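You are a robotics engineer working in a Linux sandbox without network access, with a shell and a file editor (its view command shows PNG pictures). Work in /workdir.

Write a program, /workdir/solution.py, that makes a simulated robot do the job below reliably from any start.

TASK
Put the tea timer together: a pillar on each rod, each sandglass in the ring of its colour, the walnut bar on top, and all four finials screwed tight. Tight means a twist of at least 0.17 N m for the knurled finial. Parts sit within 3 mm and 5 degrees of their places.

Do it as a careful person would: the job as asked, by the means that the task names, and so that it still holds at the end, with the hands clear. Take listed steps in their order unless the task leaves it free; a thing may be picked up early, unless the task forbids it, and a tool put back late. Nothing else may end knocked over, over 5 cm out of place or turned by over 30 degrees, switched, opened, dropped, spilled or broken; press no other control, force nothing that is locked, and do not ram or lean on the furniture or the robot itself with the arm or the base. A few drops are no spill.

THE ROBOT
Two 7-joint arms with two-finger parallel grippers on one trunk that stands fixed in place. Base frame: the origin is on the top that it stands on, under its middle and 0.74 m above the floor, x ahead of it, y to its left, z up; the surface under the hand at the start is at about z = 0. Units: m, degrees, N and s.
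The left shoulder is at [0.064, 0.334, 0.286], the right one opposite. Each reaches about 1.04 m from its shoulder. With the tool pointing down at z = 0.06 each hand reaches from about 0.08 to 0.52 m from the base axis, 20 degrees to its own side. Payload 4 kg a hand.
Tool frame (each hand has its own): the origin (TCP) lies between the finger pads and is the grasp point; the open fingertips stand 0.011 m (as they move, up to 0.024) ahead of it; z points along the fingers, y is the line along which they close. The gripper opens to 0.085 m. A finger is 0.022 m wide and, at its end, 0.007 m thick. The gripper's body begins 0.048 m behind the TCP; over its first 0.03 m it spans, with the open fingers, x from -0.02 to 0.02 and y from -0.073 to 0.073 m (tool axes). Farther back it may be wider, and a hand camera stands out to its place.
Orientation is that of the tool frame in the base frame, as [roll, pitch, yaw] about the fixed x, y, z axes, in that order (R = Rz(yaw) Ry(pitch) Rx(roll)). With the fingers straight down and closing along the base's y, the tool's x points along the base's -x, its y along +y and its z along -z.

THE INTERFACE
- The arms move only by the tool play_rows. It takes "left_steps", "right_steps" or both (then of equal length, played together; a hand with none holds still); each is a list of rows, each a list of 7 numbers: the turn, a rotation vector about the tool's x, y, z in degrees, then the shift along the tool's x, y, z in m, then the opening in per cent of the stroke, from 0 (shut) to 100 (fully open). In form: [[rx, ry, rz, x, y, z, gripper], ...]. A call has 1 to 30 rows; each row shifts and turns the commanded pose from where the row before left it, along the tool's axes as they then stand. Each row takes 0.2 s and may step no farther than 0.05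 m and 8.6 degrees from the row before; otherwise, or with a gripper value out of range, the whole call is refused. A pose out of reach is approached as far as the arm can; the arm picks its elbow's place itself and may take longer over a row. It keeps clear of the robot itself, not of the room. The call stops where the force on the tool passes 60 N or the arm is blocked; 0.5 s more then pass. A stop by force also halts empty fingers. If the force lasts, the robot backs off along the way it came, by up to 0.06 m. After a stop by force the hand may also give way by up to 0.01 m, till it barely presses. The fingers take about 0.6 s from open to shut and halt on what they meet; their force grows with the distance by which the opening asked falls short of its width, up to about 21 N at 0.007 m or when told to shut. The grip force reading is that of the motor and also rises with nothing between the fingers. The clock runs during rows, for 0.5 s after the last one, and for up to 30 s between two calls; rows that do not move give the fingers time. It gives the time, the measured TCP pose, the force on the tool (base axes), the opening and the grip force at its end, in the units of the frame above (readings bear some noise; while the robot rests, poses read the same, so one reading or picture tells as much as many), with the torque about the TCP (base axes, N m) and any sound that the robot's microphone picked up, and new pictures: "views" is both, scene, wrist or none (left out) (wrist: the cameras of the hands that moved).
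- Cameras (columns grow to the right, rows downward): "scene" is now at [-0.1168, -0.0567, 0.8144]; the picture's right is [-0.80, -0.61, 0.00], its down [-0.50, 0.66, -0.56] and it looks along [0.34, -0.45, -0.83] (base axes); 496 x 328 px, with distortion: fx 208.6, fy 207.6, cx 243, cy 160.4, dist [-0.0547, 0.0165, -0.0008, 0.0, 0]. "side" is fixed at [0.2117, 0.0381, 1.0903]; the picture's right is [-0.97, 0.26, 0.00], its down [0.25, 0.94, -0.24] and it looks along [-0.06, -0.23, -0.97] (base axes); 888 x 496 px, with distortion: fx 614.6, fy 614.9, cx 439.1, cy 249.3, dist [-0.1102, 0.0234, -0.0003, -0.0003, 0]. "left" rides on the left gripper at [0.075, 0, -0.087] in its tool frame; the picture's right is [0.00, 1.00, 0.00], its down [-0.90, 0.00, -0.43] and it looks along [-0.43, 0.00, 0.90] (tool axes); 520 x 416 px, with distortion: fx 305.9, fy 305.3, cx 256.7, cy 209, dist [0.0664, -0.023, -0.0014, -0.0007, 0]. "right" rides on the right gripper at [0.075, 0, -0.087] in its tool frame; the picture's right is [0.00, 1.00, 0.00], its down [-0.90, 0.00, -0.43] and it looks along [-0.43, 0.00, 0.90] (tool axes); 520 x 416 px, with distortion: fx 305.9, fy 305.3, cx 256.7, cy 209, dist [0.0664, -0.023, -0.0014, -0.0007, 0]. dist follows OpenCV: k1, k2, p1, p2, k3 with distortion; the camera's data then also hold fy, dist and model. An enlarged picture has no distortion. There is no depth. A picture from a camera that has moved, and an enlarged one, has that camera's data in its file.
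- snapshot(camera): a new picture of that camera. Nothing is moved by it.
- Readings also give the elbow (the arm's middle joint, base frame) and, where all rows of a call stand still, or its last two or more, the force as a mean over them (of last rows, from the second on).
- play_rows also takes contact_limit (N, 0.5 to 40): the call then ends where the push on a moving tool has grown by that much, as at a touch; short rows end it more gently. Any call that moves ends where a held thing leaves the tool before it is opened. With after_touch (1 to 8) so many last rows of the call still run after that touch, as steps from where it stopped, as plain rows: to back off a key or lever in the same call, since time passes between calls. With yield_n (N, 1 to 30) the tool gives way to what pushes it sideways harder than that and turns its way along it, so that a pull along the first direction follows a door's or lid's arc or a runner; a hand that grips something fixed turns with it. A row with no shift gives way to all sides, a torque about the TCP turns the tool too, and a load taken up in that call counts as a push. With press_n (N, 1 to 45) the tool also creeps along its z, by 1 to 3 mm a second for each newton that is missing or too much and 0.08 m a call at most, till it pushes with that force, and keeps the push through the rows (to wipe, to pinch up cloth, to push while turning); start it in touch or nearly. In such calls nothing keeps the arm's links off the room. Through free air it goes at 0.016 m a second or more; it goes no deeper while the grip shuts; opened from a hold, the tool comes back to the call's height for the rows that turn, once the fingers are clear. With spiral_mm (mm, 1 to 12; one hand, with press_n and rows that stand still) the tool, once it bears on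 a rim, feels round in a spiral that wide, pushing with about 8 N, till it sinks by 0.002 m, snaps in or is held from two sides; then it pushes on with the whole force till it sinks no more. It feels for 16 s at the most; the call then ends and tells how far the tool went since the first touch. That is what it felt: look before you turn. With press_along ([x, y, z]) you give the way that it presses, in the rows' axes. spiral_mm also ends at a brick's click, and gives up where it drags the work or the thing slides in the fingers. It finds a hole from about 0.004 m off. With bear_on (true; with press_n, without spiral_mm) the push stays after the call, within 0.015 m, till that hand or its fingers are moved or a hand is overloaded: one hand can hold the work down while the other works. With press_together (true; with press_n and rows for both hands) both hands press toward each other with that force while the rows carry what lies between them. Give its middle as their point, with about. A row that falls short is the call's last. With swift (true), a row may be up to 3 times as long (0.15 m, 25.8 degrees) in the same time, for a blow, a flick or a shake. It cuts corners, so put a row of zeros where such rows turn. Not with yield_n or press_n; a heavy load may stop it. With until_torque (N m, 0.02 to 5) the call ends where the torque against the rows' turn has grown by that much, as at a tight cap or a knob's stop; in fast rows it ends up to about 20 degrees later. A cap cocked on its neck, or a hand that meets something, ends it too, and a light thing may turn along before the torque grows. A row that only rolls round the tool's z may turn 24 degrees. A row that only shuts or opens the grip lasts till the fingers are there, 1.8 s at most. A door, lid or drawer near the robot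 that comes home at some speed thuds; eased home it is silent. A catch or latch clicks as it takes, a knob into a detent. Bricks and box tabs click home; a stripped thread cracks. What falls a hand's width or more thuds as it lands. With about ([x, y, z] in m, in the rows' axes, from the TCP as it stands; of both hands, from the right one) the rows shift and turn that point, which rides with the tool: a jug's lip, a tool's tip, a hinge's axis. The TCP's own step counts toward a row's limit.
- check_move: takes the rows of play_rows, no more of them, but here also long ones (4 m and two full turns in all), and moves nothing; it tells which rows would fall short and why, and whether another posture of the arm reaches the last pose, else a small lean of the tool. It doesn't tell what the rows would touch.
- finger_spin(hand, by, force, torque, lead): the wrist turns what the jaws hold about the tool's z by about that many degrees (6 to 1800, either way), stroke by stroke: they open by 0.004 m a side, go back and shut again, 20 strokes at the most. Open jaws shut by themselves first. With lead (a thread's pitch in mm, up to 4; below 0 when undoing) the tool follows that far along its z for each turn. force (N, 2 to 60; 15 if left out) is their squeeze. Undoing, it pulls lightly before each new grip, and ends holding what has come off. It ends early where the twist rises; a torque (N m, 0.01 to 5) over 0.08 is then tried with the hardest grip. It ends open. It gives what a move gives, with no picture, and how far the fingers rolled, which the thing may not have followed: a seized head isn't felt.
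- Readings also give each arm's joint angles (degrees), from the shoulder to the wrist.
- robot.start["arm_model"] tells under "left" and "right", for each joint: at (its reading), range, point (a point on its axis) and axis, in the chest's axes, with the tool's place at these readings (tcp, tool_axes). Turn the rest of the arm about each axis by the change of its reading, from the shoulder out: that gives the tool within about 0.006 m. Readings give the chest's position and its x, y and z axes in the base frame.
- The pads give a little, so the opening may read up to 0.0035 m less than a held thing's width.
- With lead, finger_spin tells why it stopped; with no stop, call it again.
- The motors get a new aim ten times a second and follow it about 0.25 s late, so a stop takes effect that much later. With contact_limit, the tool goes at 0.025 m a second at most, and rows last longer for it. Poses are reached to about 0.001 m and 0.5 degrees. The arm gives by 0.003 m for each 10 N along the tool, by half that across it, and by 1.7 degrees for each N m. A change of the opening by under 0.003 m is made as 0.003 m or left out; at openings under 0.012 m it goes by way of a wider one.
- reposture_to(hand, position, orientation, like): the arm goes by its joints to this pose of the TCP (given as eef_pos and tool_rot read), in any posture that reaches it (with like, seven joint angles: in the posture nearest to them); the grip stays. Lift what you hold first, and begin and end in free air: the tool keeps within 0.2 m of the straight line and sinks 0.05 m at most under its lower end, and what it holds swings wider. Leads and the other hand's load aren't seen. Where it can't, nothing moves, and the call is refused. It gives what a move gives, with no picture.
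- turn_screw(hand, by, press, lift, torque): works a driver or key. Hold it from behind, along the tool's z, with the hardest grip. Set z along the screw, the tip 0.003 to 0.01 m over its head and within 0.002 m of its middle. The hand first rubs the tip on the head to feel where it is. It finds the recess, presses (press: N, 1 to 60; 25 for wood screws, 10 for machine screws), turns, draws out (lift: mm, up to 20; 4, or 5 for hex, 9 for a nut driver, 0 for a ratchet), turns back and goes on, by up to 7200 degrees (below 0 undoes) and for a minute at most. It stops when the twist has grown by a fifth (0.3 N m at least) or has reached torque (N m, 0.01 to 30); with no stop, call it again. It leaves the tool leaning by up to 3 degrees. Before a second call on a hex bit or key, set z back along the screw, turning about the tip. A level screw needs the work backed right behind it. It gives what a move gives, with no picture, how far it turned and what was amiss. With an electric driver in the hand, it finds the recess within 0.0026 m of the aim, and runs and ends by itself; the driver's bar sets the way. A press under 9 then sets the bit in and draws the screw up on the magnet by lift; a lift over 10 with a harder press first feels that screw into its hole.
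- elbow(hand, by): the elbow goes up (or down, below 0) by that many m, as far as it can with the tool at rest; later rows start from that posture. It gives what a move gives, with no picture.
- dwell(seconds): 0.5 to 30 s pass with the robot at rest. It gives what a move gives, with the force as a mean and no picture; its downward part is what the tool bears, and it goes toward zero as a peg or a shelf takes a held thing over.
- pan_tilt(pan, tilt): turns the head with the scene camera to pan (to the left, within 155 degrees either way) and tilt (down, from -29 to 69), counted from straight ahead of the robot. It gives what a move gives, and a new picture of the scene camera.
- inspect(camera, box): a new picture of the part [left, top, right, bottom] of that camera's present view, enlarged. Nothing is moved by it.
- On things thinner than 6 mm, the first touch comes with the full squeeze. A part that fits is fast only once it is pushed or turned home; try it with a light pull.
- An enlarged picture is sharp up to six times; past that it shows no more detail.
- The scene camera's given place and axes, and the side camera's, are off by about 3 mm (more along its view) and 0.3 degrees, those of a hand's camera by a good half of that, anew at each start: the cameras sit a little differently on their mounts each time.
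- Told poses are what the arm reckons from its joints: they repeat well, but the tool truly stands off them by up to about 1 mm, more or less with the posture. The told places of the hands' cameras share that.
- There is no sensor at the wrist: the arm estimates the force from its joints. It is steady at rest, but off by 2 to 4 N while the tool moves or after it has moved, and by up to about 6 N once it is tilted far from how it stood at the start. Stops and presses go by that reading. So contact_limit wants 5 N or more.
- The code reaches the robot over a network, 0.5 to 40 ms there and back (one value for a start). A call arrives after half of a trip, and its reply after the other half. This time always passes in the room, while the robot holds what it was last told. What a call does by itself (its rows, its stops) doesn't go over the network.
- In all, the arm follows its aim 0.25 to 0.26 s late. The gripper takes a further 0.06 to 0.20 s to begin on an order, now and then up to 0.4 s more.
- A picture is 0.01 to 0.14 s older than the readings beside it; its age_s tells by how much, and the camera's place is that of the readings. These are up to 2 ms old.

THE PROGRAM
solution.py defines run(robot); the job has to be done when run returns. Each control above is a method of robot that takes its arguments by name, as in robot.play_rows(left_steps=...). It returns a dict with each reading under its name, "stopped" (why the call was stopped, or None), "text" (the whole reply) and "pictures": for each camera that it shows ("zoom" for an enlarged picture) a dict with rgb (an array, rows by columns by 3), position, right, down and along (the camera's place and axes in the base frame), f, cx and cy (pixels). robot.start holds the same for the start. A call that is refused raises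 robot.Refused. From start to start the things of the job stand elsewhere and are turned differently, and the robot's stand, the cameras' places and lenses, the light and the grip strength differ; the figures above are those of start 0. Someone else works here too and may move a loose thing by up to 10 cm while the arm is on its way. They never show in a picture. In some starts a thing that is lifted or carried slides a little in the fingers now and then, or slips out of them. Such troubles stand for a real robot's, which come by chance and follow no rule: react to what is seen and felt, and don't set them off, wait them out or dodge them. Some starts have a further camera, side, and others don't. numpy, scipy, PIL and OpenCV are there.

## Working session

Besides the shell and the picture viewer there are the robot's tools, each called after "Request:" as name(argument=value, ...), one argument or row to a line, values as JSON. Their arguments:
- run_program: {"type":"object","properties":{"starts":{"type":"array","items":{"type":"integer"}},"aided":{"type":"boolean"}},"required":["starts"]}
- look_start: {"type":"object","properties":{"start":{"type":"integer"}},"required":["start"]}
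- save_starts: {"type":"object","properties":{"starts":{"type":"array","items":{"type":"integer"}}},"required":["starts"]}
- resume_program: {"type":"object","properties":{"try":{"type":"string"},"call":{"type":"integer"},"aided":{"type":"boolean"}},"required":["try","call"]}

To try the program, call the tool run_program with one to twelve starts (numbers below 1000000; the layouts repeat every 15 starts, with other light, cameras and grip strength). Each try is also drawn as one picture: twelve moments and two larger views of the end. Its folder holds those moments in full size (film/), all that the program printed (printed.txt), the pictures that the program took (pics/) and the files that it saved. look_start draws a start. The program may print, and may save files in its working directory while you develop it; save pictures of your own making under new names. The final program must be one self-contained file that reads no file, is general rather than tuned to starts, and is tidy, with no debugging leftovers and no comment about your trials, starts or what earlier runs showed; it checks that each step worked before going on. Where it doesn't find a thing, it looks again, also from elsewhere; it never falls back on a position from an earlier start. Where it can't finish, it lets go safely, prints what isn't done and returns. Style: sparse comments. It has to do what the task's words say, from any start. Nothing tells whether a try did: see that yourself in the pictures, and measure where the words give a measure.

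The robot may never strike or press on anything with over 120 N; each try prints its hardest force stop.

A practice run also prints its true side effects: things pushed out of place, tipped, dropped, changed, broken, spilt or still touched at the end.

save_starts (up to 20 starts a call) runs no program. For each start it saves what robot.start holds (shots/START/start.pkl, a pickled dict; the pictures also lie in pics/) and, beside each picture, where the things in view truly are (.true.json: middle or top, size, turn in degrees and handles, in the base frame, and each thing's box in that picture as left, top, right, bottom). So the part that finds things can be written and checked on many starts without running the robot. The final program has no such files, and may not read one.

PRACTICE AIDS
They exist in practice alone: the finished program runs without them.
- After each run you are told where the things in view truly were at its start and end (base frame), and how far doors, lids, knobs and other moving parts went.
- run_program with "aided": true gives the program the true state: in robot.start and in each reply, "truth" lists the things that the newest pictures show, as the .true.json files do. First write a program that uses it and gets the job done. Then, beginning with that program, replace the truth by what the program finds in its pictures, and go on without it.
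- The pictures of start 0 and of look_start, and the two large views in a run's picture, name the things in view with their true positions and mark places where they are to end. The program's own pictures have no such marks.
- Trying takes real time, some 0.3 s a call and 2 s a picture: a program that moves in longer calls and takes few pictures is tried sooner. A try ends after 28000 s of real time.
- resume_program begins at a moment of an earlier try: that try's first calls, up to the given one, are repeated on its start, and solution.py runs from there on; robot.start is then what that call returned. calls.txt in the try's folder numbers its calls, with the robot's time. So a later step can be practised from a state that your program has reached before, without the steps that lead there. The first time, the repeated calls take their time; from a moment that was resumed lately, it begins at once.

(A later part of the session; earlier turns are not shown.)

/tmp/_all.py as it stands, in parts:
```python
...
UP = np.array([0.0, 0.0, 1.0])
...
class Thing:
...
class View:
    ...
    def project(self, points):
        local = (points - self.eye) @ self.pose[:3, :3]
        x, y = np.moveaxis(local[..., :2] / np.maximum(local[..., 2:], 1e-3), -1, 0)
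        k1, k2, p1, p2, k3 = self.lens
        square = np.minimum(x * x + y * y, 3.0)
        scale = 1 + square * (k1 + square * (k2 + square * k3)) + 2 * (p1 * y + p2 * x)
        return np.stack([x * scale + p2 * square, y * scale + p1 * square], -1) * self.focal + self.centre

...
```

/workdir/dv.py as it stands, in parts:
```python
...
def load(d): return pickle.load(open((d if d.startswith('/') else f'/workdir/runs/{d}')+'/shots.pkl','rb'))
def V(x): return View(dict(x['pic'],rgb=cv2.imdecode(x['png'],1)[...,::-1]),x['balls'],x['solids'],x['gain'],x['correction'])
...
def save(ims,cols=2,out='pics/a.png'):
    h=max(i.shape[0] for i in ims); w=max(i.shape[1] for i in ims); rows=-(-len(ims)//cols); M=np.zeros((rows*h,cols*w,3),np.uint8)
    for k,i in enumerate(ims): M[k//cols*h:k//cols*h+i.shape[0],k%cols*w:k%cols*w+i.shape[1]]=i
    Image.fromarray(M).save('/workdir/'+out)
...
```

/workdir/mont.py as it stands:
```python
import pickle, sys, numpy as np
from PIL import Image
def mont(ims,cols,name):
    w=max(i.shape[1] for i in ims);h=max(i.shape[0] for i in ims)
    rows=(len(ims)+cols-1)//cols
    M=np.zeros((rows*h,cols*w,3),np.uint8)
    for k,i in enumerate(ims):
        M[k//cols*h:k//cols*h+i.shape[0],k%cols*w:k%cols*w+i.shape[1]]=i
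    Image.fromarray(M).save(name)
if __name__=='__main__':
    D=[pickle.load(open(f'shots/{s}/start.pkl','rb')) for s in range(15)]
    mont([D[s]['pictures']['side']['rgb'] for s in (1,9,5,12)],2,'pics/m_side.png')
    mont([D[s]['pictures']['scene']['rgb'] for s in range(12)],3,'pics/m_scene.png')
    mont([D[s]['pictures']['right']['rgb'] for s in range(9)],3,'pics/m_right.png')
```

```bash
cd /workdir && cat src/f_eyes.py
```

```text
# ---------------------------------------------------------------- keeping track of things

WANTED = {("base", ""): 1, ("holder", ""): 1, ("bar", ""): 1, **{("glass", hue): 1 for hue in RINGS},
          ("pillar", ""): 4, ("finial", ""): 4}
PASS_MARK = {"base": 0.6, "holder": 0.52, "bar": 0.58, "glass": 0.4, "finial": 0.45, "pillar": 0.3}
KEEP_MARK = {"bar": 0.35, "glass": 0.24, "finial": 0.28}
CLOSE = 0.5
CELL = 0.01
CELLS = grid((-0.5, -0.9), (1.0, 0.9), CELL)


def postures(kind):
    """The ways in which a loose thing can rest at the origin, in groups from the likeliest on."""
    if kind not in ("pillar", "glass", "finial"):
        return {"bar": [[frame(BAR_REST * UP), frame()]], "holder": [[frame()]]}.get(kind, [])
    lying = frame((-HEIGHT[kind] / 2, 0, WIDTH[kind] / 2), turn(1, np.pi / 2))
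    return [[frame()], [lying] + [frame(rot=turn(2, np.pi)) @ lying] * (kind == "finial")]


def refit(view, thing, solids, reach):
    """A resting thing fitted anew, free to move as it could on what it rests on."""
    is_long = thing.kind in ("base", "holder", "bar") or not thing.upright
    tilt = 0.02 * (thing.kind == "pillar" and thing.support is not None)
    return fit(view, thing, solids, (reach, reach, 0, tilt, tilt, 10 * reach * is_long), reach)


def convincing(thing, share):
    return thing.seen > share and thing.score > PASS_MARK[thing.kind] + 0.1 * (not thing.upright)


def disc(radius):
    return np.linalg.norm(grid([-radius] * 2, [radius + CELL / 2] * 2, CELL), axis=-1) < radius + 0.003


class Ground:
    """What a run of views shows of the table: where it is bare, and what else stands on it."""

    def __init__(self):
        self.views = []
        self.seen, self.bare, self.studied = np.zeros((3,) + CELLS.shape[:2], bool)
        self.votes = np.zeros(CELLS.shape[:2])

    def add(self, view, solids):
        seen = view.sees(CELLS, solids)
        bare = seen & (sample(view.tinted("table"), view.project(CELLS)) > 0.5)
        self.views.append(view)
        self.seen |= seen
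        self.bare |= bare
        self.votes += 2 * bare - seen
        self.studied |= ndimage.binary_erosion(seen & (np.linalg.norm(CELLS - view.eye, axis=-1) < CLOSE), disc(0.02))

    def table(self):
        """The cells within the outline of the large bare stretches."""
        labels = ndimage.label(ndimage.binary_opening(self.votes > 0, disc(0.02)))[0]
        sizes = np.bincount(labels.ravel(), labels.ravel() > 0)
        cells = np.argwhere(sizes[labels] > max(0.08 * sizes.max(), 1))
        inside = np.zeros(labels.shape, np.uint8)
        if len(cells):
            cv2.fillConvexPoly(inside, cv2.convexHull(np.int32(cells[:, ::-1])), 1)
        return inside > 0

    @staticmethod
    def room(space):
        """Each cell's distance from the known things and the robot's feet."""
        feet = [cylinder(frame(arm.shoulder * [1, 1, 0]), 0.05, 0.1) for arm in space.arms] + TRUNK_SOLIDS
        return np.min([solid_distance(solid, CELLS + 0.015 * UP) for solid in space.solids() + feet], 0)

    def clutter(self, space):
        """Points in whatever stands on the table besides the known things."""
        taken = self.seen & ~self.bare & ndimage.binary_erosion(self.table(), disc(0.02)) & (self.room(space) > 0.025)
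        feet = CELLS[ndimage.binary_opening(taken, np.ones((2, 2)))]
        points = feet[:, None] + np.arange(0.01, 0.24, 0.015)[:, None] * UP
        clear = np.any([view.sees(points) & (sample(view.tinted("table"), view.project(points)) > 0.5)
                        for view in self.views], 0)
        return points[np.cumsum(clear, 1) == 0]

    def clearings(self, space, thing, near, count):
        """Bare spots with room for the thing, the nearest first."""
        radius = 0.12 if thing.kind == "bar" else 0.04
        free = ndimage.binary_erosion(self.bare & self.table(), disc(radius)) & (self.room(space) > radius + 0.015)
        spots = CELLS[::4, ::4][free[::4, ::4]]
        spots = spots[np.argsort(np.linalg.norm(spots - near, axis=1))[:count]]
        rests = [shifted(rest.pose, BAR_REST * UP) for rest in space.things if (rest.kind, thing.kind) == ("rest", "bar")]
        return rests + list(frame(spots, turn(2, heading(thing.pose))))

    def riddle(self, space, near):
        """The spot most likely to hold a missing thing; it then counts as studied."""
        open_cells = ndimage.binary_dilation(self.table(), disc(0.06), mask=~self.seen)
        open_cells &= ~self.studied & (self.room(space) > 0.005)
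        promise = ndimage.gaussian_filter(open_cells * np.where(self.bare, 0.05, 1.0 + self.seen), 2.2) * open_cells
        promise = np.minimum(promise, 0.8) * np.exp(-np.linalg.norm(CELLS - near, axis=-1) / 0.2)
        spot = CELLS[np.unravel_index(promise.argmax(), promise.shape)]
        self.studied |= np.linalg.norm(CELLS - spot, axis=-1) < 0.04
        return spot


class Eyes:
    """Takes pictures, and keeps the list of things true to them."""

    def __init__(self, drive):
        self.drive, self.space = drive, drive.space
        pictures = drive.reading["pictures"]
        self.gains = {camera: [balance(picture["rgb"])] for camera, picture in pictures.items()}
        self.corrections = {camera: np.eye(4) for camera in pictures}
        self.mounts = {arm: inverse(drive.tool(arm)) @ camera_pose(pictures[arm.name]) for arm in self.space.arms}
        self.ground, self.mirages, self.unsure = Ground(), [], set()

    def view(self, camera, picture):
        drive, balls, solids = self.drive, [MAST[:-1] if camera == "scene" else MAST], list(TRUNK_SOLIDS)
        for arm in self.space.arms:
            if arm.name == camera:
                balls += [arm.column, drive.balls(arm)[:10]]
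                solids += hand_solids(drive.tool(arm), drive.gap(arm))
            else:
                balls += [arm.column, drive.balls(arm)]
        return View(picture, np.concatenate(balls), solids, np.median(self.gains[camera], 0), self.corrections[camera])

    def snapshot(self, camera):
        picture = self.drive.call("snapshot", camera=camera)["pictures"][camera]
        self.gains[camera].append(balance(picture["rgb"]))
        return self.view(camera, picture)

    def panorama(self, zoom=2.8):
        """The head camera's view, pieced together from enlarged parts."""
        whole = self.drive.call("snapshot", camera="scene")["pictures"]["scene"]
        size = np.array(whole["rgb"].shape[1::-1])
        focal, centre = zoom * whole["f"], zoom * np.array([whole["cx"], whole["cy"]])
        rgb = np.zeros((*np.int32(zoom * size[::-1]), 3), np.uint8)
        for share in np.ndindex(3, 3):
            corner = np.array(share) / 2 * (size - size / zoom)
            part = self.drive.call("inspect", camera="scene", box=np.int32([*corner, *corner + size / zoom]).tolist())
            part = part["pictures"]["zoom"]
            scale = focal / part["f"]
            onto = np.c_[scale * np.eye(2), centre - scale * np.array([part["cx"], part["cy"]])]
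            cv2.warpAffine(part["rgb"], onto, rgb.shape[1::-1], rgb, borderMode=cv2.BORDER_TRANSPARENT)
        return self.view("scene", {**part, "rgb": rgb, "f": focal, "cx": centre[0], "cy": centre[1]})

    def look_at(self, point, eyes=()):
        """A view of the point by a free hand's camera, from a place away from the given ones."""
        drive = self.drive
        options = [(stop.cost + np.linalg.norm(drive.miss(arm, stop.poses[0])), arm, stop.poses)
                   for arm in self.space.arms if arm not in drive.held
                   for stop in self.space.lookouts(arm, point, self.mounts[arm])
                   if all(np.linalg.norm((stop.poses[0] @ self.mounts[arm])[:3, 3] - eye) > 0.15 for eye in eyes)]
        for _, arm, poses in sorted(options, key=lambda option: option[0])[:4]:
            with suppress(Blocked):
                drive.travel(arm, poses)
                return self.snapshot(arm.name)
        return None

    def known(self, kind, colour=""):
        return [thing for thing in self.space.things if thing.kind == kind and colour in ("", thing.colour)]

    def missing(self):
        return [key for key, count in WANTED.items() if len(self.known(*key)) < count]

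    def move(self, thing, pose):
        for rider in self.space.things:
            if rider.support is thing:
                rider.pose = pose @ inverse(thing.pose) @ rider.pose
        thing.pose = pose

    def forget(self, thing):
        self.space.things = [other for other in self.space.things if other is not thing]

    def finds(self, view, kind, colour, near, within, besides=None):
        """Things of a kind that the view shows apart from the known ones: the usual posture and the clearest first."""
        others = [thing for thing in self.space.things if besides is None or besides not in (thing, thing.support)]
        solids = [solid for thing in others for solid in solids_of(thing)]
        rivals = [thing for thing in others if thing.kind not in ("holder", "rest")]
        rivals += [thing for thing in self.mirages if thing.kind == kind]
        for seeds in self.seeds(view, kind, colour, near, within, solids):
            fits = [refit(view, seed, solids, 0.008 if kind in ("base", "holder", "bar") else 0.005) for seed in seeds]
            for thing in sorted(fits, key=lambda thing: -thing.score):
                is_new = all(np.hypot(*(thing.middle - other.middle)[:2]) > 0.018 for other in rivals)
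                if is_new and convincing(thing, 0.5) and (thing.support or stands_free(view, thing, solids)):
                    rivals.append(thing)
                    yield thing

    def seeds(self, view, kind, colour, near, within, solids):
        """Lists of rough poses worth fitting."""
        if kind == "base":
            yield spot_base(view, near, within, solids)
        for holder in self.known("holder") if kind == "pillar" else []:
            pillars = [Thing(kind, holder.pose @ frame((x, 0, SOCKET_FLOOR)), support=holder) for x in SOCKETS]
            yield [pillar for pillar in pillars if np.abs(pillar.at - near).max() < within]
        for poses in postures(kind):
            yield [seed for pose in poses for seed in spot(view, Thing(kind, pose, colour), near, within, solids, 6)]

    def track(self, view, thing):
        """Brings a thing's place up to date; tells whether the view shows it."""
        is_close = np.linalg.norm(thing.middle - view.eye) < CLOSE
        near, far = [refit(view, thing, self.space.solids([thing]), reach) for reach in (0.003, 0.009)]
        found = far if far.score > near.score + 0.03 else near
        if not convincing(found, 0.06 if thing.kind == "base" else 0.25):
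            is_faint = near.seen > 0.25 and near.score > KEEP_MARK.get(thing.kind, 1)
            found = next(self.finds(view, thing.kind, thing.colour, thing.at, 0.13, thing), near if is_faint else None)
        if found and (is_close or np.linalg.norm(found.middle - thing.middle) > 0.02):
            self.move(thing, found.pose)
            thing.support = found.support
        return found is not None

    def review(self, view):
        """Tracks the loose things that the view shows from close by, or that are not yet sure."""
        held = [thing for thing, _ in self.drive.held.values()]
        for thing in list(self.space.things):
            is_loose = thing.kind != "rest" and thing not in held and getattr(thing.support, "kind", "") != "base"
            if is_loose and (thing in self.unsure or np.linalg.norm(thing.middle - view.eye) < CLOSE):
                if rated(view, thing, self.space.solids([thing])).seen > 0.6 and self.track(view, thing):
                    self.unsure.discard(thing)

    def take_in(self, view):
        """Tracks the known things, adds missing ones and maps the ground."""
        self.review(view)
        for (kind, colour), count in WANTED.items():
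            lacking = count - len(self.known(kind, colour))
            for thing in islice(self.finds(view, kind, colour, CELLS.mean((0, 1)), 0.8), lacking):
                self.space.things.append(thing)
                if kind == "bar" and thing.at[2] > BAR_REST / 2 and not self.known("rest"):
                    self.space.things.append(Thing("rest", shifted(thing.pose, -thing.at[2] * UP)))
        self.ground.add(view, self.space.solids())
        self.space.widen(self.space.things)
        self.space.clutter = KDTree(self.ground.clutter(self.space))

    def search(self, near=None):
        """Looks with every camera, then from elsewhere for as long as something is missing."""
        self.ground, self.unsure = Ground(), set(self.space.things)
        if "side" in self.gains:
            self.take_in(self.snapshot("side"))
        self.take_in(self.panorama())
        for arm in self.space.arms:
            self.take_in(self.snapshot(arm.name))
        for pan in (-60, 0, 60):
            if not self.known("base"):
                self.drive.call("pan_tilt", pan=pan, tilt=60)
                self.take_in(self.panorama())
        if near is None:
            near = np.mean([thing.at for thing in self.space.things] or [CELLS.mean((0, 1))], 0)
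        for _ in range(14):
            view = self.look_at(self.ground.riddle(self.space, near)) if self.missing() else None
            if view:
                self.take_in(view)

    def calibrate(self, arm, base):
        """Finds how a hand's camera truly sits, from views of the base with the wrist rolled three ways."""
        points = np.concatenate([grid((-0.06, -0.06), (0.07, 0.07), 0.03).reshape(-1, 3) + z * UP for z in (0.21, 0.25)])
        poses = self.space.rolls(arm, base.at + points, np.radians(np.linspace(-100, 100, 9)))
        costs = self.space.pose_cost(arm, poses, STROKE, self.space.solids()) + 12 * np.linalg.norm(points - 0.2 * UP, axis=1)
        if not np.isfinite(costs.min()):
            return
        poses, views = poses[costs.argmin()], []
        self.drive.travel(arm, poses)
        for leg in (poses[:1], poses[1:5], poses[5:]):
            self.drive.follow(arm, leg)
            views.append(self.snapshot(arm.name))
            self.take_in(views[-1])

        def placed(view, step):
            return replace(base, pose=view.pose @ inverse(nudge(step[6:])) @ inverse(view.pose) @ base.pose @ nudge(step))

        spread = [0.005, 0.005, 0, 0, 0, 0.02] + [0.002] * 3 + [0.004] * 3
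        step = adjust(views, placed, self.space.solids([base]), spread, 0.007)
        self.corrections[arm.name] = self.corrections[arm.name] @ nudge(step[6:])
        self.move(base, base.pose @ nudge(step))

    def gauge(self, arm, view):
        """Measures how the held thing sits in the fingers; tells whether the view shows it there."""
        (thing, grasp), tool = self.drive.held[arm], self.drive.tool(arm)
        solids, is_bar = self.space.solids([thing]), thing.kind == "bar"
        steady = fit(view, thing, solids, (0.001, 0.0003, 0.0005, 0.004, 0.01, 0.005 * is_bar), 0.003, tool)
        seeds = [replace(thing, pose=shifted(tool @ frame(rot=turn(1, tilt)) @ grasp, -drop * UP))
                 for tilt in (0, -0.12, 0.12) for drop in (0, 0.007)]
        slid = [fit(view, seed, solids, (0.004, 0.0003, 0.005, 0.004, 0.1, 0.005 * is_bar), 0.006, tool) for seed in seeds]
        found = max([replace(steady, score=steady.score + 0.04)] + slid, key=lambda thing: thing.score)
        if convincing(found, 0.2):
            self.drive.held[arm], thing.pose = (thing, inverse(tool) @ found.pose), found.pose
        return convincing(found, 0.2)


def stands_free(view, thing, solids):
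    """Whether the thing is clear of the solids, with mostly bare table around it."""
    if thing.kind in WIDTH and Space.thing_gap(moved_balls(thing.pose, load_balls(thing.kind)), solids) < -0.004:
        return False
    reach = np.linalg.norm(solids_of(thing)[0][1][:2]) + 0.02 + 0.04 * (not thing.upright)
    points = thing.middle * [1, 1, 0] + reach * spokes(36)[0]
    points = points[view.sees(points, solids + solids_of(thing))]
    return (sample(view.tinted("table"), view.project(points)) > 0.5).sum() > 0.55 * len(points)
```

```bash
cd /workdir && cat src/g_job.py tail.py
```

```text
# ---------------------------------------------------------------- the job

@dataclass(eq=False)
class Slot:
    """A part's place on the base, and how far above it the part first meets its rod or ring."""
    kind: str
    colour: str
    seat: tuple
    mouth: float
    thing: Thing | None = None
    done: bool = False


def tool_for(kind, pose, grasp, near):
    """Of the tool poses that go with a thing's pose and a grasp, the nearest to the given one."""
    tools = Space.spins(kind, pose) @ inverse(grasp)
    return tools[np.abs(tools - near).sum((1, 2)).argmin()]


def strayed(pose, other, by):
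    return np.linalg.norm(pose[:3, 3] - other[:3, 3]) > by or np.abs(pose - other)[:3, :3].max() > 15 * by


class Job:
    def __init__(self, robot):
        self.space = Space([Arm(name, robot.start) for name in ("left", "right")], robot.start)
        self.drive = Driver(robot, self.space)
        self.eyes = Eyes(self.drive)
        self.base = None
        self.slots = [Slot("pillar", "", (x, 0, SLAB[2]), ROD_TIP - SLAB[2]) for x in RODS]
        self.slots += [Slot("glass", hue, (x, 0, SLAB[2] - SEAT_DEPTH), SEAT_DEPTH) for hue, x in RINGS.items()]
        self.slots += [Slot("bar", "", (0, 0, BAR_SEAT), ROD_TIP - BAR_SEAT)]
        self.slots += [Slot("finial", "", (x, 0, THREAD_START), ROD_TIP - THREAD_START) for x in RODS]

    def assemble(self):
        self.eyes.search()
        if not self.eyes.known("base"):
            raise Trouble("the base was not found")
        self.base = self.eyes.known("base")[0]
        for arm in self.space.arms:
            with suppress(Blocked):
                self.eyes.calibrate(arm, self.base)
        setbacks = 0
        for _ in range(70):
            pending = [slot for slot in self.slots if not slot.done]
            if not pending:
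                return
            try:
                self.advance([slot for slot in pending if slot.kind == pending[0].kind])
            except Trouble as trouble:
                setbacks += 1
                if setbacks > 12:
                    raise
                self.recover(trouble)

    def advance(self, slots):
        """Does the next step toward filling these slots."""
        for slot in slots:
            if slot.thing:
                return self.screw(slot)
        thing, plan, slot, spot = self.choose(slots)
        if self.take(thing, plan):
            self.put(plan.arm, slot, spot)
            self.space.refused.clear()

    def goal(self, slot):
        return self.base.pose @ frame(slot.seat)

    def choose(self, slots):
        """The part to move next and the way to do it, with its slot or else a spot to take it from again."""
        loose = [thing for thing in self.eyes.known(slots[0].kind) if thing.support is not self.base]
        if len(loose) < len(slots):
            self.eyes.search()
            loose = [thing for thing in self.eyes.known(slots[0].kind) if thing.support is not self.base]
        if not loose:
            raise Trouble(f"no {Thing(slots[0].kind, None, slots[0].colour).name} was found")
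        plans = {}
        for thing in loose:
            fitting = [slot for slot in slots if slot.colour == thing.colour]
            ways = self.space.transfers(thing, [self.goal(slot) for slot in fitting])
            plans.update({(thing, slot): way for slot, way in zip(fitting, ways)})
        costs = np.array([[getattr(plans.get((thing, slot), Transfer), "cost", 50) for slot in slots] for thing in loose])
        pairs = [(loose[i], slots[j]) for i, j in zip(*linear_sum_assignment(costs))]
        options = [(plans[pair].cost, pair[0], plans[pair], pair[1], None) for pair in pairs if plans.get(pair)]
        limit = min([option[0] for option in options], default=np.inf) - 2
        for thing, slot in plans if limit > 2 else []:
            if (thing, slot) in pairs or thing.colour:
                options += self.relays(thing, self.goal(slot), limit)
        if not options:
            raise Trouble(f"no way was found to bring a {loose[0].name} to its place")
        return min(options, key=lambda option: option[0])[1:]

    def relays(self, thing, goal, limit):
        """The ways to bring a thing to the goal in two grips, by way of a bare spot."""
        spots = self.eyes.ground.clearings(self.space, thing, (thing.at + goal[:3, 3]) / 2, 40)[::2]
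        options = []
        for spot, first in zip(spots, self.space.transfers(thing, spots, limit)):
            second = first and self.space.transfers(replace(thing, pose=spot), [goal], limit - first.cost)[0]
            if second:
                limit = first.cost + second.cost
                options.append((limit + 2, thing, first, None, spot))
        return options

    def approach(self, arm, stop):
        """Goes to the top of a stop's way; a way that the arm cannot take is not planned again."""
        try:
            self.drive.travel(arm, stop.poses)
            if not self.drive.can_follow(arm, stop.poses[1:]):
                raise Blocked(f"the {arm.name} arm cannot go down there")
        except Blocked:
            self.space.refused.append((arm, stop.poses[0]))
            raise

    def take(self, thing, plan):
        """Picks the thing up; tells whether it was where the plan had it."""
        drive, eyes, arm, poses = self.drive, self.eyes, plan.arm, plan.pick.poses
        drive.grip(arm, open_gap(thing.kind))
        self.approach(arm, plan.pick)
        view = eyes.snapshot(arm.name)
        eyes.review(view)
        if not eyes.track(view, thing):
            self.doubt(thing, view)
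            return False
        tool = tool_for(thing.kind, thing.pose, plan.grasp, poses[-1])
        if strayed(tool, poses[-1], 0.004):
            return False
        drive.glide(arm, shifted(poses[1:-1], tool[:3, 3] - poses[-1, :3, 3]))
        is_there = eyes.track(eyes.snapshot(arm.name), thing)
        closer = tool_for(thing.kind, thing.pose, plan.grasp, tool)
        if not is_there or strayed(closer, tool, 0.003):
            if not is_there:
                self.space.refused.append((arm, poses[0]))
            drive.follow(arm, poses[-2::-1])
            return False
        for _ in range(2):
            if drive.follow(arm, [closer], 0.005, touch=8):
                break
        if np.linalg.norm(drive.miss(arm, closer)) > 0.003:
            self.space.refused.append((arm, poses[0]))
            raise Trouble(f"something was in the way to the {thing.name}")
        drive.settle(arm, closer, 0.0006)
        drive.grip(arm, 0)
        drive.check_width(arm, thing.kind)
        grasp = inverse(drive.tool(arm)) @ closer @ plan.grasp
        grasp[1, 3], thing.support = 0.0, None
        drive.held[arm] = thing, grasp
        if not drive.follow(arm, shifted(poses[-2::-1], closer[:3, 3] - poses[-1, :3, 3])):
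            raise Trouble(f"the {thing.name} would not come up")
        if not eyes.gauge(arm, eyes.snapshot(arm.name)):
            raise Trouble(f"the {thing.name} does not sit in the fingers as it should")
        return True

    def doubt(self, thing, view):
        """Looks for a thing from elsewhere; one that is not there is struck off and searched for."""
        other = self.eyes.look_at(thing.middle, [view.eye])
        if not (other and self.eyes.track(other, thing)):
            self.eyes.forget(thing)
            self.eyes.mirages = self.eyes.mirages[-2:] + [thing]
            self.eyes.search(thing.at)

    def sight_base(self, arm):
        """Measures the base from the hand, stepping aside if the load hides it."""
        drive, eyes, here = self.drive, self.eyes, self.drive.aim[arm]
        if drive.held[arm][0].kind != "bar" and eyes.track(eyes.snapshot(arm.name), self.base):
            return
        asides = shifted(here, np.outer([-0.09, 0.09], here[:3, 1]))
        costs = self.space.pose_cost(arm, asides[:, None], drive.gap(arm), self.space.solids([drive.held[arm][0]]))
        for aside in asides[np.argsort(costs)[:np.isfinite(costs).sum()]]:
            drive.travel(arm, np.array([aside, here]))
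            is_seen = eyes.track(eyes.snapshot(arm.name), self.base)
            drive.follow(arm, [here])
            if is_seen:
                return
        raise Trouble("the base is not where it was")

    def put(self, arm, slot, spot=None):
        """Sets the held thing into its slot, or else down on the spot."""
        drive, thing = self.drive, self.drive.held[arm][0]

        def goal():
            return self.goal(slot) if slot else spot

        def end(near):
            return tool_for(thing.kind, goal(), drive.held[arm][1], near)

        for _ in range(4):
            for stop in self.space.places(arm, thing, drive.held[arm][1], goal())[:1]:
                with suppress(Blocked):
                    self.approach(arm, stop)
                    if slot:
                        self.sight_base(arm)
                    self.eyes.gauge(arm, self.eyes.snapshot(arm.name))
                    if not strayed(end(stop.poses[-1]), stop.poses[-1], 0.006):
                        self.insert(arm, lambda: end(stop.poses[-1]), slot.mouth if slot else 0.0)
                        drive.release(arm, open_gap(thing.kind))
                        thing.pose = goal()
                        if slot:
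                            slot.thing, thing.support = thing, self.base
                        drive.follow(arm, shifted(stop.poses[-2::-1], -drive.miss(arm, stop.poses[-1]) * [1, 1, 0]))
                        return self.confirm(arm, slot, thing)
        raise Trouble(f"the {thing.name} could not be brought over its place")

    def insert(self, arm, end, mouth):
        """Lowers the held thing until it rests with the tool at end(), measuring anew before each attempt."""
        drive, eyes, thing = self.drive, self.eyes, self.drive.held[arm][0]
        for attempt in range(4):
            over = shifted(end(), (mouth + 0.005) * UP)
            drive.glide(arm, [over])
            view = eyes.snapshot(arm.name)
            eyes.gauge(arm, view)
            if mouth and thing.kind != "bar":
                eyes.track(view, self.base)
            if strayed(shifted(end(), (mouth + 0.005) * UP), over, 0.006):
                continue
            seat = end()
            drive.glide(arm, [shifted(seat, (mouth + 0.003) * UP)])
            trim = drive.settle(arm, shifted(seat, (mouth + 0.003) * UP)) * [1, 1, 0]
            if self.lower(arm, shifted(seat, trim)):
                return
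            if attempt and mouth:
                drive.feel_in(arm)
                if self.lower(arm, shifted(seat, -drive.miss(arm, seat) * [1, 1, 0])):
                    return
        raise Trouble(f"the {thing.name} would not go into its place")

    def lower(self, arm, seat):
        """Goes down by touch; tells whether the touch came at the seat."""
        left = np.inf
        for _ in range(3):
            self.drive.follow(arm, [shifted(seat, -0.005 * UP)], 0.003, touch=6)
            before, left = left, -self.drive.miss(arm, seat)[2]
            if left < 0.0022 or before - left < 0.001:
                break
        return left < 0.0022

    def confirm(self, arm, slot, thing):
        """Checks in pictures that a part which was let go of is in its place."""
        eyes, view = self.eyes, self.eyes.snapshot(arm.name)
        if not slot:
            return eyes.track(view, thing) or self.doubt(thing, view)
        tried = []
        while view and len(tried) < 3:
            eyes.track(view, self.base)
            found = fit(view, thing, self.space.solids([thing]), (0.001, 0.001, 0.002, 0.02, 0.02, 0), 0.003)
            if convincing(found, 0.25) and not strayed(found.pose, thing.pose, 0.003):
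                slot.done = slot.kind != "finial"
                if slot.kind == "bar":
                    self.base.colour = "walnut"
                return
            tried.append(view.eye)
            view = len(tried) < 3 and eyes.look_at(thing.middle, tried)
        slot.thing = None
        eyes.forget(thing)
        raise Trouble(f"the {thing.name} is not in its place")

    def screw(self, slot):
        """Runs a finial down its rod, one stroke of the wrist at a time, and tightens it."""
        drive, finial = self.drive, slot.thing
        arm, stop, stroke = min(((arm, *self.space.wrenches(arm, finial)) for arm in self.space.arms),
                                key=lambda option: option[1].cost + np.linalg.norm(drive.miss(option[0], option[1].poses[0])))
        if not np.isfinite(stop.cost):
            raise Trouble("no hand can turn the finial")
        drive.grip(arm, open_gap("finial"))
        planned = finial.at
        self.approach(arm, stop)
        if not self.eyes.track(self.eyes.snapshot(arm.name), self.base):
            raise Trouble("the base is not where it was")
        if np.linalg.norm(finial.at - planned) > 0.004:
            return
        pose = shifted(stop.poses[-1], finial.at - planned)
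        drive.glide(arm, [pose])
        drive.settle(arm, pose)
        pose, thread = drive.aim[arm], finial.at[2] - FINIAL_SEAT
        for sunk in np.arange(0, thread, PITCH * stroke / (2 * np.pi)):
            drive.wind(arm, shifted(pose, -sunk * UP), stroke)
        finial.pose = shifted(finial.pose, -thread * UP)
        self.tighten(arm, shifted(pose, -thread * UP), stroke)
        drive.grip(arm, open_gap("finial"))
        drive.follow(arm, [shifted(drive.aim[arm], 0.05 * UP)])
        slot.done = True

    def tighten(self, arm, pose, stroke):
        """Twists until the torque is felt. Pads that slip sooner get more bite with their tips on the bar."""
        for torque in TORQUES:
            if any(self.drive.twist(arm, pose, stroke, torque) for _ in range(int(7 / stroke) + 1)):
                return
            for _ in range(2):
                self.drive.wind(arm, pose, stroke, 0.0035)
        raise Trouble("a finial does not get tight")

    def let_go(self):
        """Sets down whatever is held and takes the hands up out of the things."""
        drive = self.drive
        for arm in self.space.arms:
            if arm not in drive.held and drive.gap(arm) < 0.05:
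                drive.grip(arm, drive.gap(arm) + 0.012 * (drive.opening[arm] == 0))
            drive.rise(arm)
        for arm, (thing, _) in list(drive.held.items()):
            for spot in self.eyes.ground.clearings(self.space, thing, thing.at, 12):
                if arm in drive.held:
                    with suppress(Trouble):
                        self.put(arm, None, spot)

    def recover(self, trouble):
        self.let_go()
        if isinstance(trouble, Dropped):
            self.eyes.forget(trouble.thing)
            self.eyes.search(trouble.thing.at * [1, 1, 0])
        elif not isinstance(trouble, Blocked):
            self.eyes.search()

    def undone(self):
        return [Thing(slot.kind, None, slot.colour).name for slot in self.slots if not slot.done]


def run(robot):
    job = Job(robot)
    try:
        job.assemble()
    except Trouble as trouble:
        print("Stopped:", trouble)
    finally:
        with suppress(Trouble):
            job.let_go()
    print("Not done: " + ", ".join(job.undone()) if job.undone() else "The tea timer is put together.")


# ================================================================ DEV TAIL
import pickle, time, traceback, functools
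np.set_printoptions(precision=4, suppress=True, linewidth=200)
LOG = open('log.txt', 'w'); SHOTS = []; DEV = dict(n=0, depth=0, tag='', truth=None, job=None, events=[])
def log(*a): print('  ' * DEV['depth'] + ' '.join(str(x) for x in a), file=LOG, flush=True)
def event(*a): DEV['events'].append(f"{DEV['n']}:" + ' '.join(str(x) for x in a)); log('EVENT', *a)
def brief(x):
    if isinstance(x, Thing): return f"<{x.name} {x.at.round(4)} tilt {np.degrees(np.arccos(np.clip(x.pose[2,2],-1,1))):.1f} yaw {np.degrees(heading(x.pose)):.1f} sc {x.score:.2f}/{x.seen:.2f}>"
    if isinstance(x, Arm): return x.name
    if isinstance(x, Transfer): return f"plan({x.arm.name},cost {x.cost:.1f},lean {np.degrees(np.arccos(-x.pick.poses[-1][2,2].clip(-1,1))):.0f})"
    if isinstance(x, Stop): return f"stop({x.poses[-1][:3,3].round(3)},cost {x.cost:.1f})"
    if isinstance(x, Slot): return f"slot({x.kind},{x.seat[0]})"
    if isinstance(x, View): return f"view{getattr(x,'no','')}"
    if isinstance(x, np.ndarray): return str(x[..., :3, 3].reshape(-1, 3)[-1].round(4)) if x.shape[-2:] == (4, 4) else str(x.round(4)) if x.size < 8 else '[..]'
    if isinstance(x, (list, tuple)): return '(' + ', '.join(map(brief, x[:6])) + ')'
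    if isinstance(x, float): return f'{x:.4f}'
    return '' if callable(x) else str(x)
def traced(owner, name, opening=True, show=lambda r: True):
    f = owner[name] if isinstance(owner, dict) else getattr(owner, name)
    def g(*a, **k):
        args = ', '.join(brief(x) for x in a[0 if isinstance(owner, dict) else 1:]); t0 = time.process_time()
        if opening: log(f'> {name}({args})')
        DEV['depth'] += 1; old = DEV['tag']; DEV['tag'] = name
        try: r = f(*a, **k)
        except Trouble as e:
            DEV['depth'] -= 1; log(f'< {name} raised {e!r}')
            if not getattr(e, 'told', 0): e.told = 1; event(type(e).__name__, str(e)[:110])
            raise
        finally: DEV['tag'] = old
        DEV['depth'] -= 1; dt = time.process_time() - t0
        if (r is not None or not opening) and show(r): log(f"< {name}{'' if opening else '('+args+')'} = {brief(r)}" + (f' [{dt:.1f}s]' if dt > 1 else ''))
        return r
    if isinstance(owner, dict): owner[name] = g
    else: setattr(owner, name, g)
_call = Driver.call
def call(s, control, **a):
    try: r = _call(s, control, **a)
    except Blocked as e: log('REFUSED', control, a if control != 'play_rows' else '', e); raise
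    DEV['n'] += 1
    h = 'left' if ('left_steps' in a or a.get('hand') == 'left') else 'right'
    ex = [l for l in r['text'].split('\n') if not l.startswith(('time_s', 'left_', 'right_', 'chest', 'head', 'left joints', 'right joints'))]
    if 'left_eef_pos' in r:
        log(DEV['n'], control, h[0], r['time_s'], r[h + '_eef_pos'], r[h + '_tool_rot'], 'F', r[h + '_ft_force'], 'T', r[h + '_torque'][2], 'gap', r[h + '_finger_gap'], 'gf', r[h + '_gripper_force'], {k: round(float(v), 2) for k, v in a.items() if k in ('contact_limit', 'by', 'torque', 'spiral_mm')} or '', ex or '', r[h + '_joint angles'] if control in ('reposture_to', 'finger_spin') else '')
        if 'spiral_mm' in a: event('spiral')
    elif control == 'check_move' and 'short' in r['text']: log(DEV['n'], control, ex)
    if r.get('truth') is not None: DEV['truth'] = r['truth']
    return r
Driver.call = call
_view = Eyes.view
def view(s, camera, picture):
    v = _view(s, camera, picture); v.no = len(SHOTS); d = s.drive
    ok, jpg = cv2.imencode('.png', np.ascontiguousarray(picture['rgb'][..., ::-1]))
    SHOTS.append(dict(n=DEV['n'], tag=DEV['tag'], camera=camera, png=jpg, pic={k: x for k, x in picture.items() if k != 'rgb'}, balls=v.balls, solids=v.solids, gain=np.median(s.gains[camera], 0), correction=s.corrections[camera].copy(), truth=DEV['truth'],
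        things=[(t.kind, t.pose.copy(), t.colour) for t in s.space.things], held={a.name: (t.kind, t.colour, g) for a, (t, g) in d.held.items()}, tools={a.name: d.tool(a) for a in s.space.arms}))
    log(f"view{v.no} call {DEV['n']} {camera}"); return v
Eyes.view = view
_track = Eyes.track
def track(s, v, t):
    before = t.pose; f = refit(v, t, s.space.solids([t]), 0.004); r = _track(s, v, t); d = t.at - before[:3, 3]
    log(f"track {t.name} {r} sc {f.score:.2f}/{f.seen:.2f} at {t.at.round(4)} d {(d*1e3).round(1)} tilt {np.degrees(np.arccos(t.pose[2,2].clip(-1,1))):.1f}" + (f" yaw {np.degrees(heading(t.pose)):.2f}" if t.kind in ('base', 'bar', 'holder') else ''))
    if np.linalg.norm(d) > 0.015: event('moved', t.name, before[:3, 3].round(3), d.round(3))
    return r
Eyes.track = track
_gauge = Eyes.gauge
def gauge(s, arm, v):
    t, g0 = s.drive.held[arm]; r = _gauge(s, arm, v); g = s.drive.held[arm][1]; f = rated(v, t, s.space.solids([t]))
    d = (g - g0)[:3, 3] * 1e3; rot = np.degrees(Rotation.from_matrix(g[:3, :3] @ g0[:3, :3].T).as_rotvec())
    log(f"gauge {t.name} {r} sc {f.score:.2f}/{f.seen:.2f} foot {(g[:3,3]*1e3).round(1)} d {d.round(1)} rot {rot.round(1)}")
    if np.linalg.norm(d) > 2.5 or np.abs(rot).max() > 3 or not r: event('gauge', t.name, r, d.round(1), rot.round(0))
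    return r
Eyes.gauge = gauge
_cal = Eyes.calibrate
def calibrate(s, arm, base):
    _cal(s, arm, base); c = s.corrections[arm.name]; log('correction', arm.name, (c[:3, 3] * 1e3).round(2), np.degrees(Rotation.from_matrix(c[:3, :3]).as_rotvec()).round(2), brief(base))
Eyes.calibrate = calibrate
_take_in = Eyes.take_in
def take_in(s, v):
    old = list(s.space.things); t0 = time.process_time(); _take_in(s, v)
    for t in s.space.things:
        if t not in old: log('NEW', brief(t))
    log('missing', s.missing(), 'clutter', s.space.clutter.n, f'[{time.process_time()-t0:.1f}s]')
Eyes.take_in = take_in
_lower = Job.lower
def lower(s, arm, seat):
    r = _lower(s, arm, seat); log('lowered', r, (s.drive.miss(arm, seat) * -1e3).round(1))
    if not r: event('jam', s.drive.held[arm][0].name, round(-s.drive.miss(arm, seat)[2] * 1e3, 1))
    return r
Job.lower = lower
def true_yaw(d, arm):
    if DEV['truth'] is None: return ''
    T = _call(d, 'snapshot', camera=arm.name).get('truth') or []; DEV['n'] += 1; p = d.tool(arm)[:3, 3]
    return [(t['yaw'], t['centre'][2]) for t in T if 'finial' in t['name'] and np.hypot(*(p - t['centre'])[:2]) < 0.02] + [t['yaw'] for t in T if 'timer base' in t['name']]
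_twist, _wind = Driver.twist, Driver.wind
def twist(s, arm, pose, angle, torque):
    a = true_yaw(s, arm); r = _twist(s, arm, pose, angle, torque); log('TWIST', arm.name, torque, r, round(s.reading['fingers rolled']), a, true_yaw(s, arm)); DEV['tw'] = DEV.get('tw', '') + (f'{torque} ' if r else '.'); return r
def wind(s, arm, pose, angle, dip=0.0):
    _wind(s, arm, pose, angle, dip)
    if dip: log('PRESSED', true_yaw(s, arm))
Driver.twist, Driver.wind = twist, wind
for n in ('choose', 'take', 'put', 'insert', 'confirm', 'screw', 'doubt', 'sight_base', 'recover', 'let_go', 'approach'): traced(Job, n)
for n in ('search', 'look_at', 'calibrate'): traced(Eyes, n)
for n in ('park',): traced(Driver, n)
traced(Driver, 'way_to', False, lambda r: r is None or len(r) > 2)
_recover, _choose = Job.recover, Job.choose
def recover(s, t):
    DEV['rec'] = DEV.get('rec', 0) + 1
    if DEV['rec'] > MAX_REC or s.drive.reading['time_s'] > 3000: raise Trouble('DEV GUARD ' + str(t))
    _recover(s, t)
def choose(s, slots):
    DEV['ch'] = DEV.get('ch', 0) + 1
    if DEV['ch'] > 26: DEV['rec'] = 99; raise Trouble('too many choices')
    return _choose(s, slots)
Job.recover, Job.choose, MAX_REC = recover, choose, 3
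_run = run
def run(robot):
    if NO_SIDE: robot.start['pictures'].pop('side', None)
    try: _run(robot)
    except Exception: log(traceback.format_exc()); print(traceback.format_exc()[-700:])
    finally:
        pickle.dump(SHOTS, open('shots.pkl', 'wb')); print('calls', DEV['n'], 'cpu', round(time.process_time()), DEV.get('tw', '')); print('; '.join(DEV['events'])[:700])
NO_SIDE = False
```

```bash
cd /workdir && cat t11.py t12.py dv.py ed.py; ls runs | tail -30; python3 t11.py glass 018_start1 018_start2 2>&1 | head -30
```

```text
from dv import *
# gauge vs truth for held things, at insert views
for run in sys.argv[2:]:
    S=load(run); out=[]
    for i,x in enumerate(S[:-1]):
        if x['tag']!='insert' or not x['held'] or not S[i+1]['held']: pass
        if x['tag']!='insert' or not x['held']: continue
        a,(k,c,g)=list(x['held'].items())[0]
        if k!=sys.argv[1]: continue
        v=V(x); T=TH(x); th=[t for t in T if t.kind==k and np.abs(t.pose-x['tools'][a]@g).max()<1e-3][0]
        f=fit(v,th,[s for t in T if t is not th for s in solids_of(t)],(0.001,0.0003,0.0005,0.004,0.01,0),0.003,x['tools'][a])
        tr=min((t for t in x['truth'] if {'glass':'sandglass'}.get(k,k) in t['name']),key=lambda t:np.linalg.norm(f.middle-t['centre']))
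        b=[t for t in x['truth'] if 'timer base' in t['name']]; B=[t for t in T if t.kind=='base'][0]
        e=x['tools'][a][:3,:3].T@(f.middle-tr['centre'])
        out.append(f"{((f.middle-tr['centre'])*1e3).round(1)}t{tr['tilt']}")
    print(run,' '.join(out))
from dv import *
ims=[]
for run,kind,nth in [a.split(':') for a in sys.argv[1:]]:
    S=load(run); I=[i for i,x in enumerate(S) if x['tag']=='take' and x['held'] and list(x['held'].values())[0][0]==kind]
    x=S[I[int(nth)]]; a,(k,c,g)=list(x['held'].items())[0]; v=V(x); th=Thing(k,x['tools'][a]@g,c)
    im=draw(v,[th],k=4); u=v.project(th.middle+(.02 if k=='glass' else 0)*UP)*4; u0,v0=int(u[0])-260,max(int(u[1])-280,0)
    ims.append(im[v0:v0+560,u0:u0+520])
save(ims,3)
"""dev viewer: load(dir) -> list of shots; V(x) -> View; TH(x) -> things"""
from lib import *
def load(d): return pickle.load(open((d if d.startswith('/') else f'/workdir/runs/{d}')+'/shots.pkl','rb'))
def V(x): return View(dict(x['pic'],rgb=cv2.imdecode(x['png'],1)[...,::-1]),x['balls'],x['solids'],x['gain'],x['correction'])
def TH(x): return [Thing(k,p,c) for k,p,c in x['things']]
def save(ims,cols=2,out='pics/a.png'):
    h=max(i.shape[0] for i in ims); w=max(i.shape[1] for i in ims); rows=-(-len(ims)//cols); M=np.zeros((rows*h,cols*w,3),np.uint8)
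    for k,i in enumerate(ims): M[k//cols*h:k//cols*h+i.shape[0],k%cols*w:k%cols*w+i.shape[1]]=i
    Image.fromarray(M).save('/workdir/'+out)
if __name__=='__main__':
    S=load(sys.argv[1]); ims=[]
    for a in sys.argv[2:]:
        mode=a.lstrip('0123456789-'); x=S[int(a[:len(a)-len(mode)])]; v=V(x)
        im=classes(v) if 'c' in mode else np.clip(v.rgb,0,255).astype(np.uint8) if 'r' in mode else draw(v,TH(x),k=2 if 'z' in mode else 1)
        if im.shape[1]>1100: im=cv2.resize(im,None,fx=1040/im.shape[1],fy=1040/im.shape[1],interpolation=cv2.INTER_AREA)
        ims.append(cv2.putText(np.ascontiguousarray(im),f"{a} {x['tag']} {x['camera']}",(4,14),0,.45,(255,255,0),1))
    save(ims,min(len(ims),3 if ims[0].shape[1]<600 else 2))
def sub(f,a,b):
    f='/workdir/'+(f if '/' in f or f.endswith('.py') else {'a':'src/a_base.py','b':'src/b_arm.py','c':'src/c_plan.py','d':'src/d_drive.py','e':'src/e_sight.py','f':'src/f_eyes.py','g':'src/g_job.py'}[f])
    s=open(f).read(); assert s.count(a)==1,(f,a,s.count(a)); open(f,'w').write(s.replace(a,b))
def span(f,a,b,new):
    """replace from the start of a up to (not including) b"""
    f='/workdir/'+(f if '/' in f or f.endswith('.py') else {'a':'src/a_base.py','b':'src/b_arm.py','c':'src/c_plan.py','d':'src/d_drive.py','e':'src/e_sight.py','f':'src/f_eyes.py','g':'src/g_job.py'}[f])
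    s=open(f).read(); assert s.count(a)==1,(f,a,s.count(a)); i=s.index(a); j=s.index(b,i+1) if b else len(s); open(f,'w').write(s[:i]+new+s[j:])
006_start9
007_start0
007_start1
007_start13
007_start2
007_start7
007_start9
008_start1
009_start1
010_start1
011_start0
011_start1
011_start9
012_start1
013_start0
013_start1
013_start2
013_start9
014_start0
015_start0
016_start0
017_start0
018_start0
018_start1
018_start13
018_start2
018_start3
018_start4
018_start8
018_start9
018_start1 [ 0.5 -1.3 -2.5]t1 [ 0.5 -1.6 -2. ]t1 [-0.  -1.7 -1.5]t1 [ 0.3  1.2 -0.3]t1
018_start2 [-1.   0.8 -1.5]t0 [-0.5  1.9 -2. ]t0 [ 0.2 -0.2  0.1]t3
```

```bash
cd /workdir && cat > t13.py <<'E'
from dv import *
ims=[]
for run,kind,nth in [a.split(':') for a in sys.argv[1:]]:
    S=load(run); I=[i for i,x in enumerate(S) if x['tag']=='take' and x['held'] and list(x['held'].values())[0][0]==kind]
    x=S[I[int(nth)]]; a,(k,c,g)=list(x['held'].items())[0]; v=V(x); th=Thing(k,x['tools'][a]@g,c)
    im=cv2.resize(np.clip(v.rgb*1.3,0,255).astype(np.uint8),None,fx=4,fy=4,interpolation=cv2.INTER_CUBIC); u=v.project(th.middle+(.02 if k=='glass' else 0)*UP)*4; u0,v0=int(u[0])-260,max(int(u[1])-280,0)
    ims.append(im[v0:v0+560,u0:u0+520])
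save(ims,3)
E
python3 t13.py 018_start1:glass:0 018_start2:glass:1 018_start9:glass:2 018_start1:finial:0 018_start2:finial:1 018_start9:finial:2; cat lib.py | head -80
```

```text
import glob,pickle,json,re,sys,time
_src=''.join(open(f).read() for f in sorted(glob.glob('/workdir/src/*.py')))
open('/tmp/_all.py','w').write(_src)
exec(compile(_src,'/tmp/_all.py','exec'))
np.set_printoptions(precision=4,suppress=True,linewidth=170)
def start(s): return pickle.load(open(f'/workdir/shots/{s}/start.pkl','rb'))
from PIL import Image
from mont import mont
def shots(d):
    S=pickle.load(open(f'/workdir/runs/{d}/shots.pkl','rb'))
    F=sorted((f for f in glob.glob(f'/workdir/runs/{d}/pics/*.png') if '/000_' not in f),key=lambda f:int(f.split('/')[-1].split('_')[0]))
    for f,x in zip(F,S):
        for c,p in x['pic'].items():
            assert f.endswith(c+'.png'); x['file']=f; x['p']=p
    return S
def pic(x):
    return dict(x['p'],rgb=np.array(Image.open(x['file']).convert('RGB')))
def from_truth(t):
    n=t['name']; p=frame((*t['centre'][:2],t['foot_top_z'][0]),turn(2,np.radians(t['yaw'])))
    if n=='brass pillar': return Thing('pillar',p)
    if 'sandglass' in n: return Thing('glass',p,n.split()[0])
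    if 'finial' in n: return Thing('finial',p)
    if 'top bar' in n: return Thing('bar',p)
    if 'timer base' in n: return Thing('base',p)
    if n=='pillar holder': return Thing('holder',p@frame(rot=turn(2,np.pi/2)))
    if n=='bar rest': return Thing('rest',p)
def draw(view,things,solids=None,k=1):
    im=np.clip(view.rgb,0,255).astype(np.uint8); im=cv2.resize(im,None,fx=k,fy=k,interpolation=cv2.INTER_CUBIC)
    for t in things:
        if t.kind=='rest': continue
        m=Match(view,t,[s for o in (things if solids is None else solids) if o is not t and not(o.kind==t.kind and np.linalg.norm(o.at-t.at)<.012) for s in solids_of(o)],0)
        sup=(m.merits*np.exp(-.5*(m.offsets/max(.9,.0005*m.scale))**2)).max(1,initial=0)
        for (u,v),q,c in zip(m.pixels,sup,m.crease): cv2.circle(im,(int(((u+.5)*k-.5)*8),int(((v+.5)*k-.5)*8)),6,(0,255,255) if q>.5 and c else (0,255,0) if q>.5 else (255,0,255) if q>.15 else (255,0,0),-1,cv2.LINE_AA,3)
    return im
def tool_of(r,h): return frame(r[h+'_eef_pos'],Rotation.from_euler('xyz',r[h+'_tool_rot'],degrees=True).as_matrix())
_G=np.stack(np.meshgrid(np.arange(0.0,0.5,0.01),np.arange(-0.6,0.5,0.01),[0]),-1).reshape(-1,3)
def mkview(p,cam,reading,arms,gain=None,corr=np.eye(4)):
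    balls=[MAST[:-1]]; sol=list(TRUNK_SOLIDS)
    for a in arms:
        b=a.body(a.joints(reading),hand_balls(reading[a.name+'_finger_gap'])); balls+=[a.column]
        if a.name==cam: sol+=hand_solids(tool_of(reading,cam),reading[cam+'_finger_gap']); balls+=[b[0]]
        else: balls+=list(b)
    balls=np.concatenate(balls)
    if gain is None:
        gain=balance(p['rgb'])
    v=View(p,balls,sol,gain,corr); v.gain=gain; return v
class Run:
    def __init__(s,d):
        s.S=shots(d); n=int(d.split('start')[1]); s.st=start(n%15); s.arms=[Arm(h,s.st) for h in('left','right')]; s.gain={}
        for c in ('left','right','scene','side'):
            X=[x for x in s.S if x['args']['camera']==c][:12]
            s.gain[c]=np.median([balance(np.array(Image.open(f).convert('RGB'))) for f in glob.glob(f'/workdir/runs/{d}/pics/000_{c}.png')+[x['file'] for x in X if x['control']!='inspect']],0)
    def view(s,x,corr=np.eye(4)): c=x['args']['camera']; return mkview(pic(x),c,x['reading'],s.arms,s.gain[c],corr)
    def things(s,x): return [t for t in map(from_truth,x['truth']) if t]
def layout(s):
    s%=15; T={}
    for f in glob.glob(f'/workdir/shots/{s}/pics/*.true.json'):
        for t in json.load(open(f))['things']: T[(t['name'],tuple(t['centre']))]=t
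    out=[t for t in map(from_truth,T.values()) if t and t.kind not in('base','holder','rest')]
    P=[t for t in out if t.kind=='pillar']; bar=[t for t in out if t.kind=='bar'][0]
    b={1:(.16,.005,-90),8:(.16,.005,-90),11:(.16,.005,-90),13:(.16,.005,-90),9:(.16,-.095,-90)}.get(s,(.251,-.308,-45))
    return [Thing('base',frame((b[0],b[1],0),turn(2,np.radians(b[2])))),Thing('holder',frame(np.mean([t.at for t in P],0)*[1,1,0],P[0].pose[:3,:3]@turn(2,np.pi/2))),Thing('rest',shifted(bar.pose,-.014*UP))]+out
def classes(v):
    col={'red':(255,0,0),'walnut':(120,60,20),'wood':(0,150,200),'brass':(255,130,0),'yellow':(255,255,0),'green':(0,220,0),'table':(70,70,70)}
    im=np.zeros(v.rgb.shape)
    for h in ('table','wood','walnut','brass','yellow','red','green'):
        t=v.tinted(h)[...,None]; im=im*(1-t)+t*col[h]
    return im.astype(np.uint8)
```

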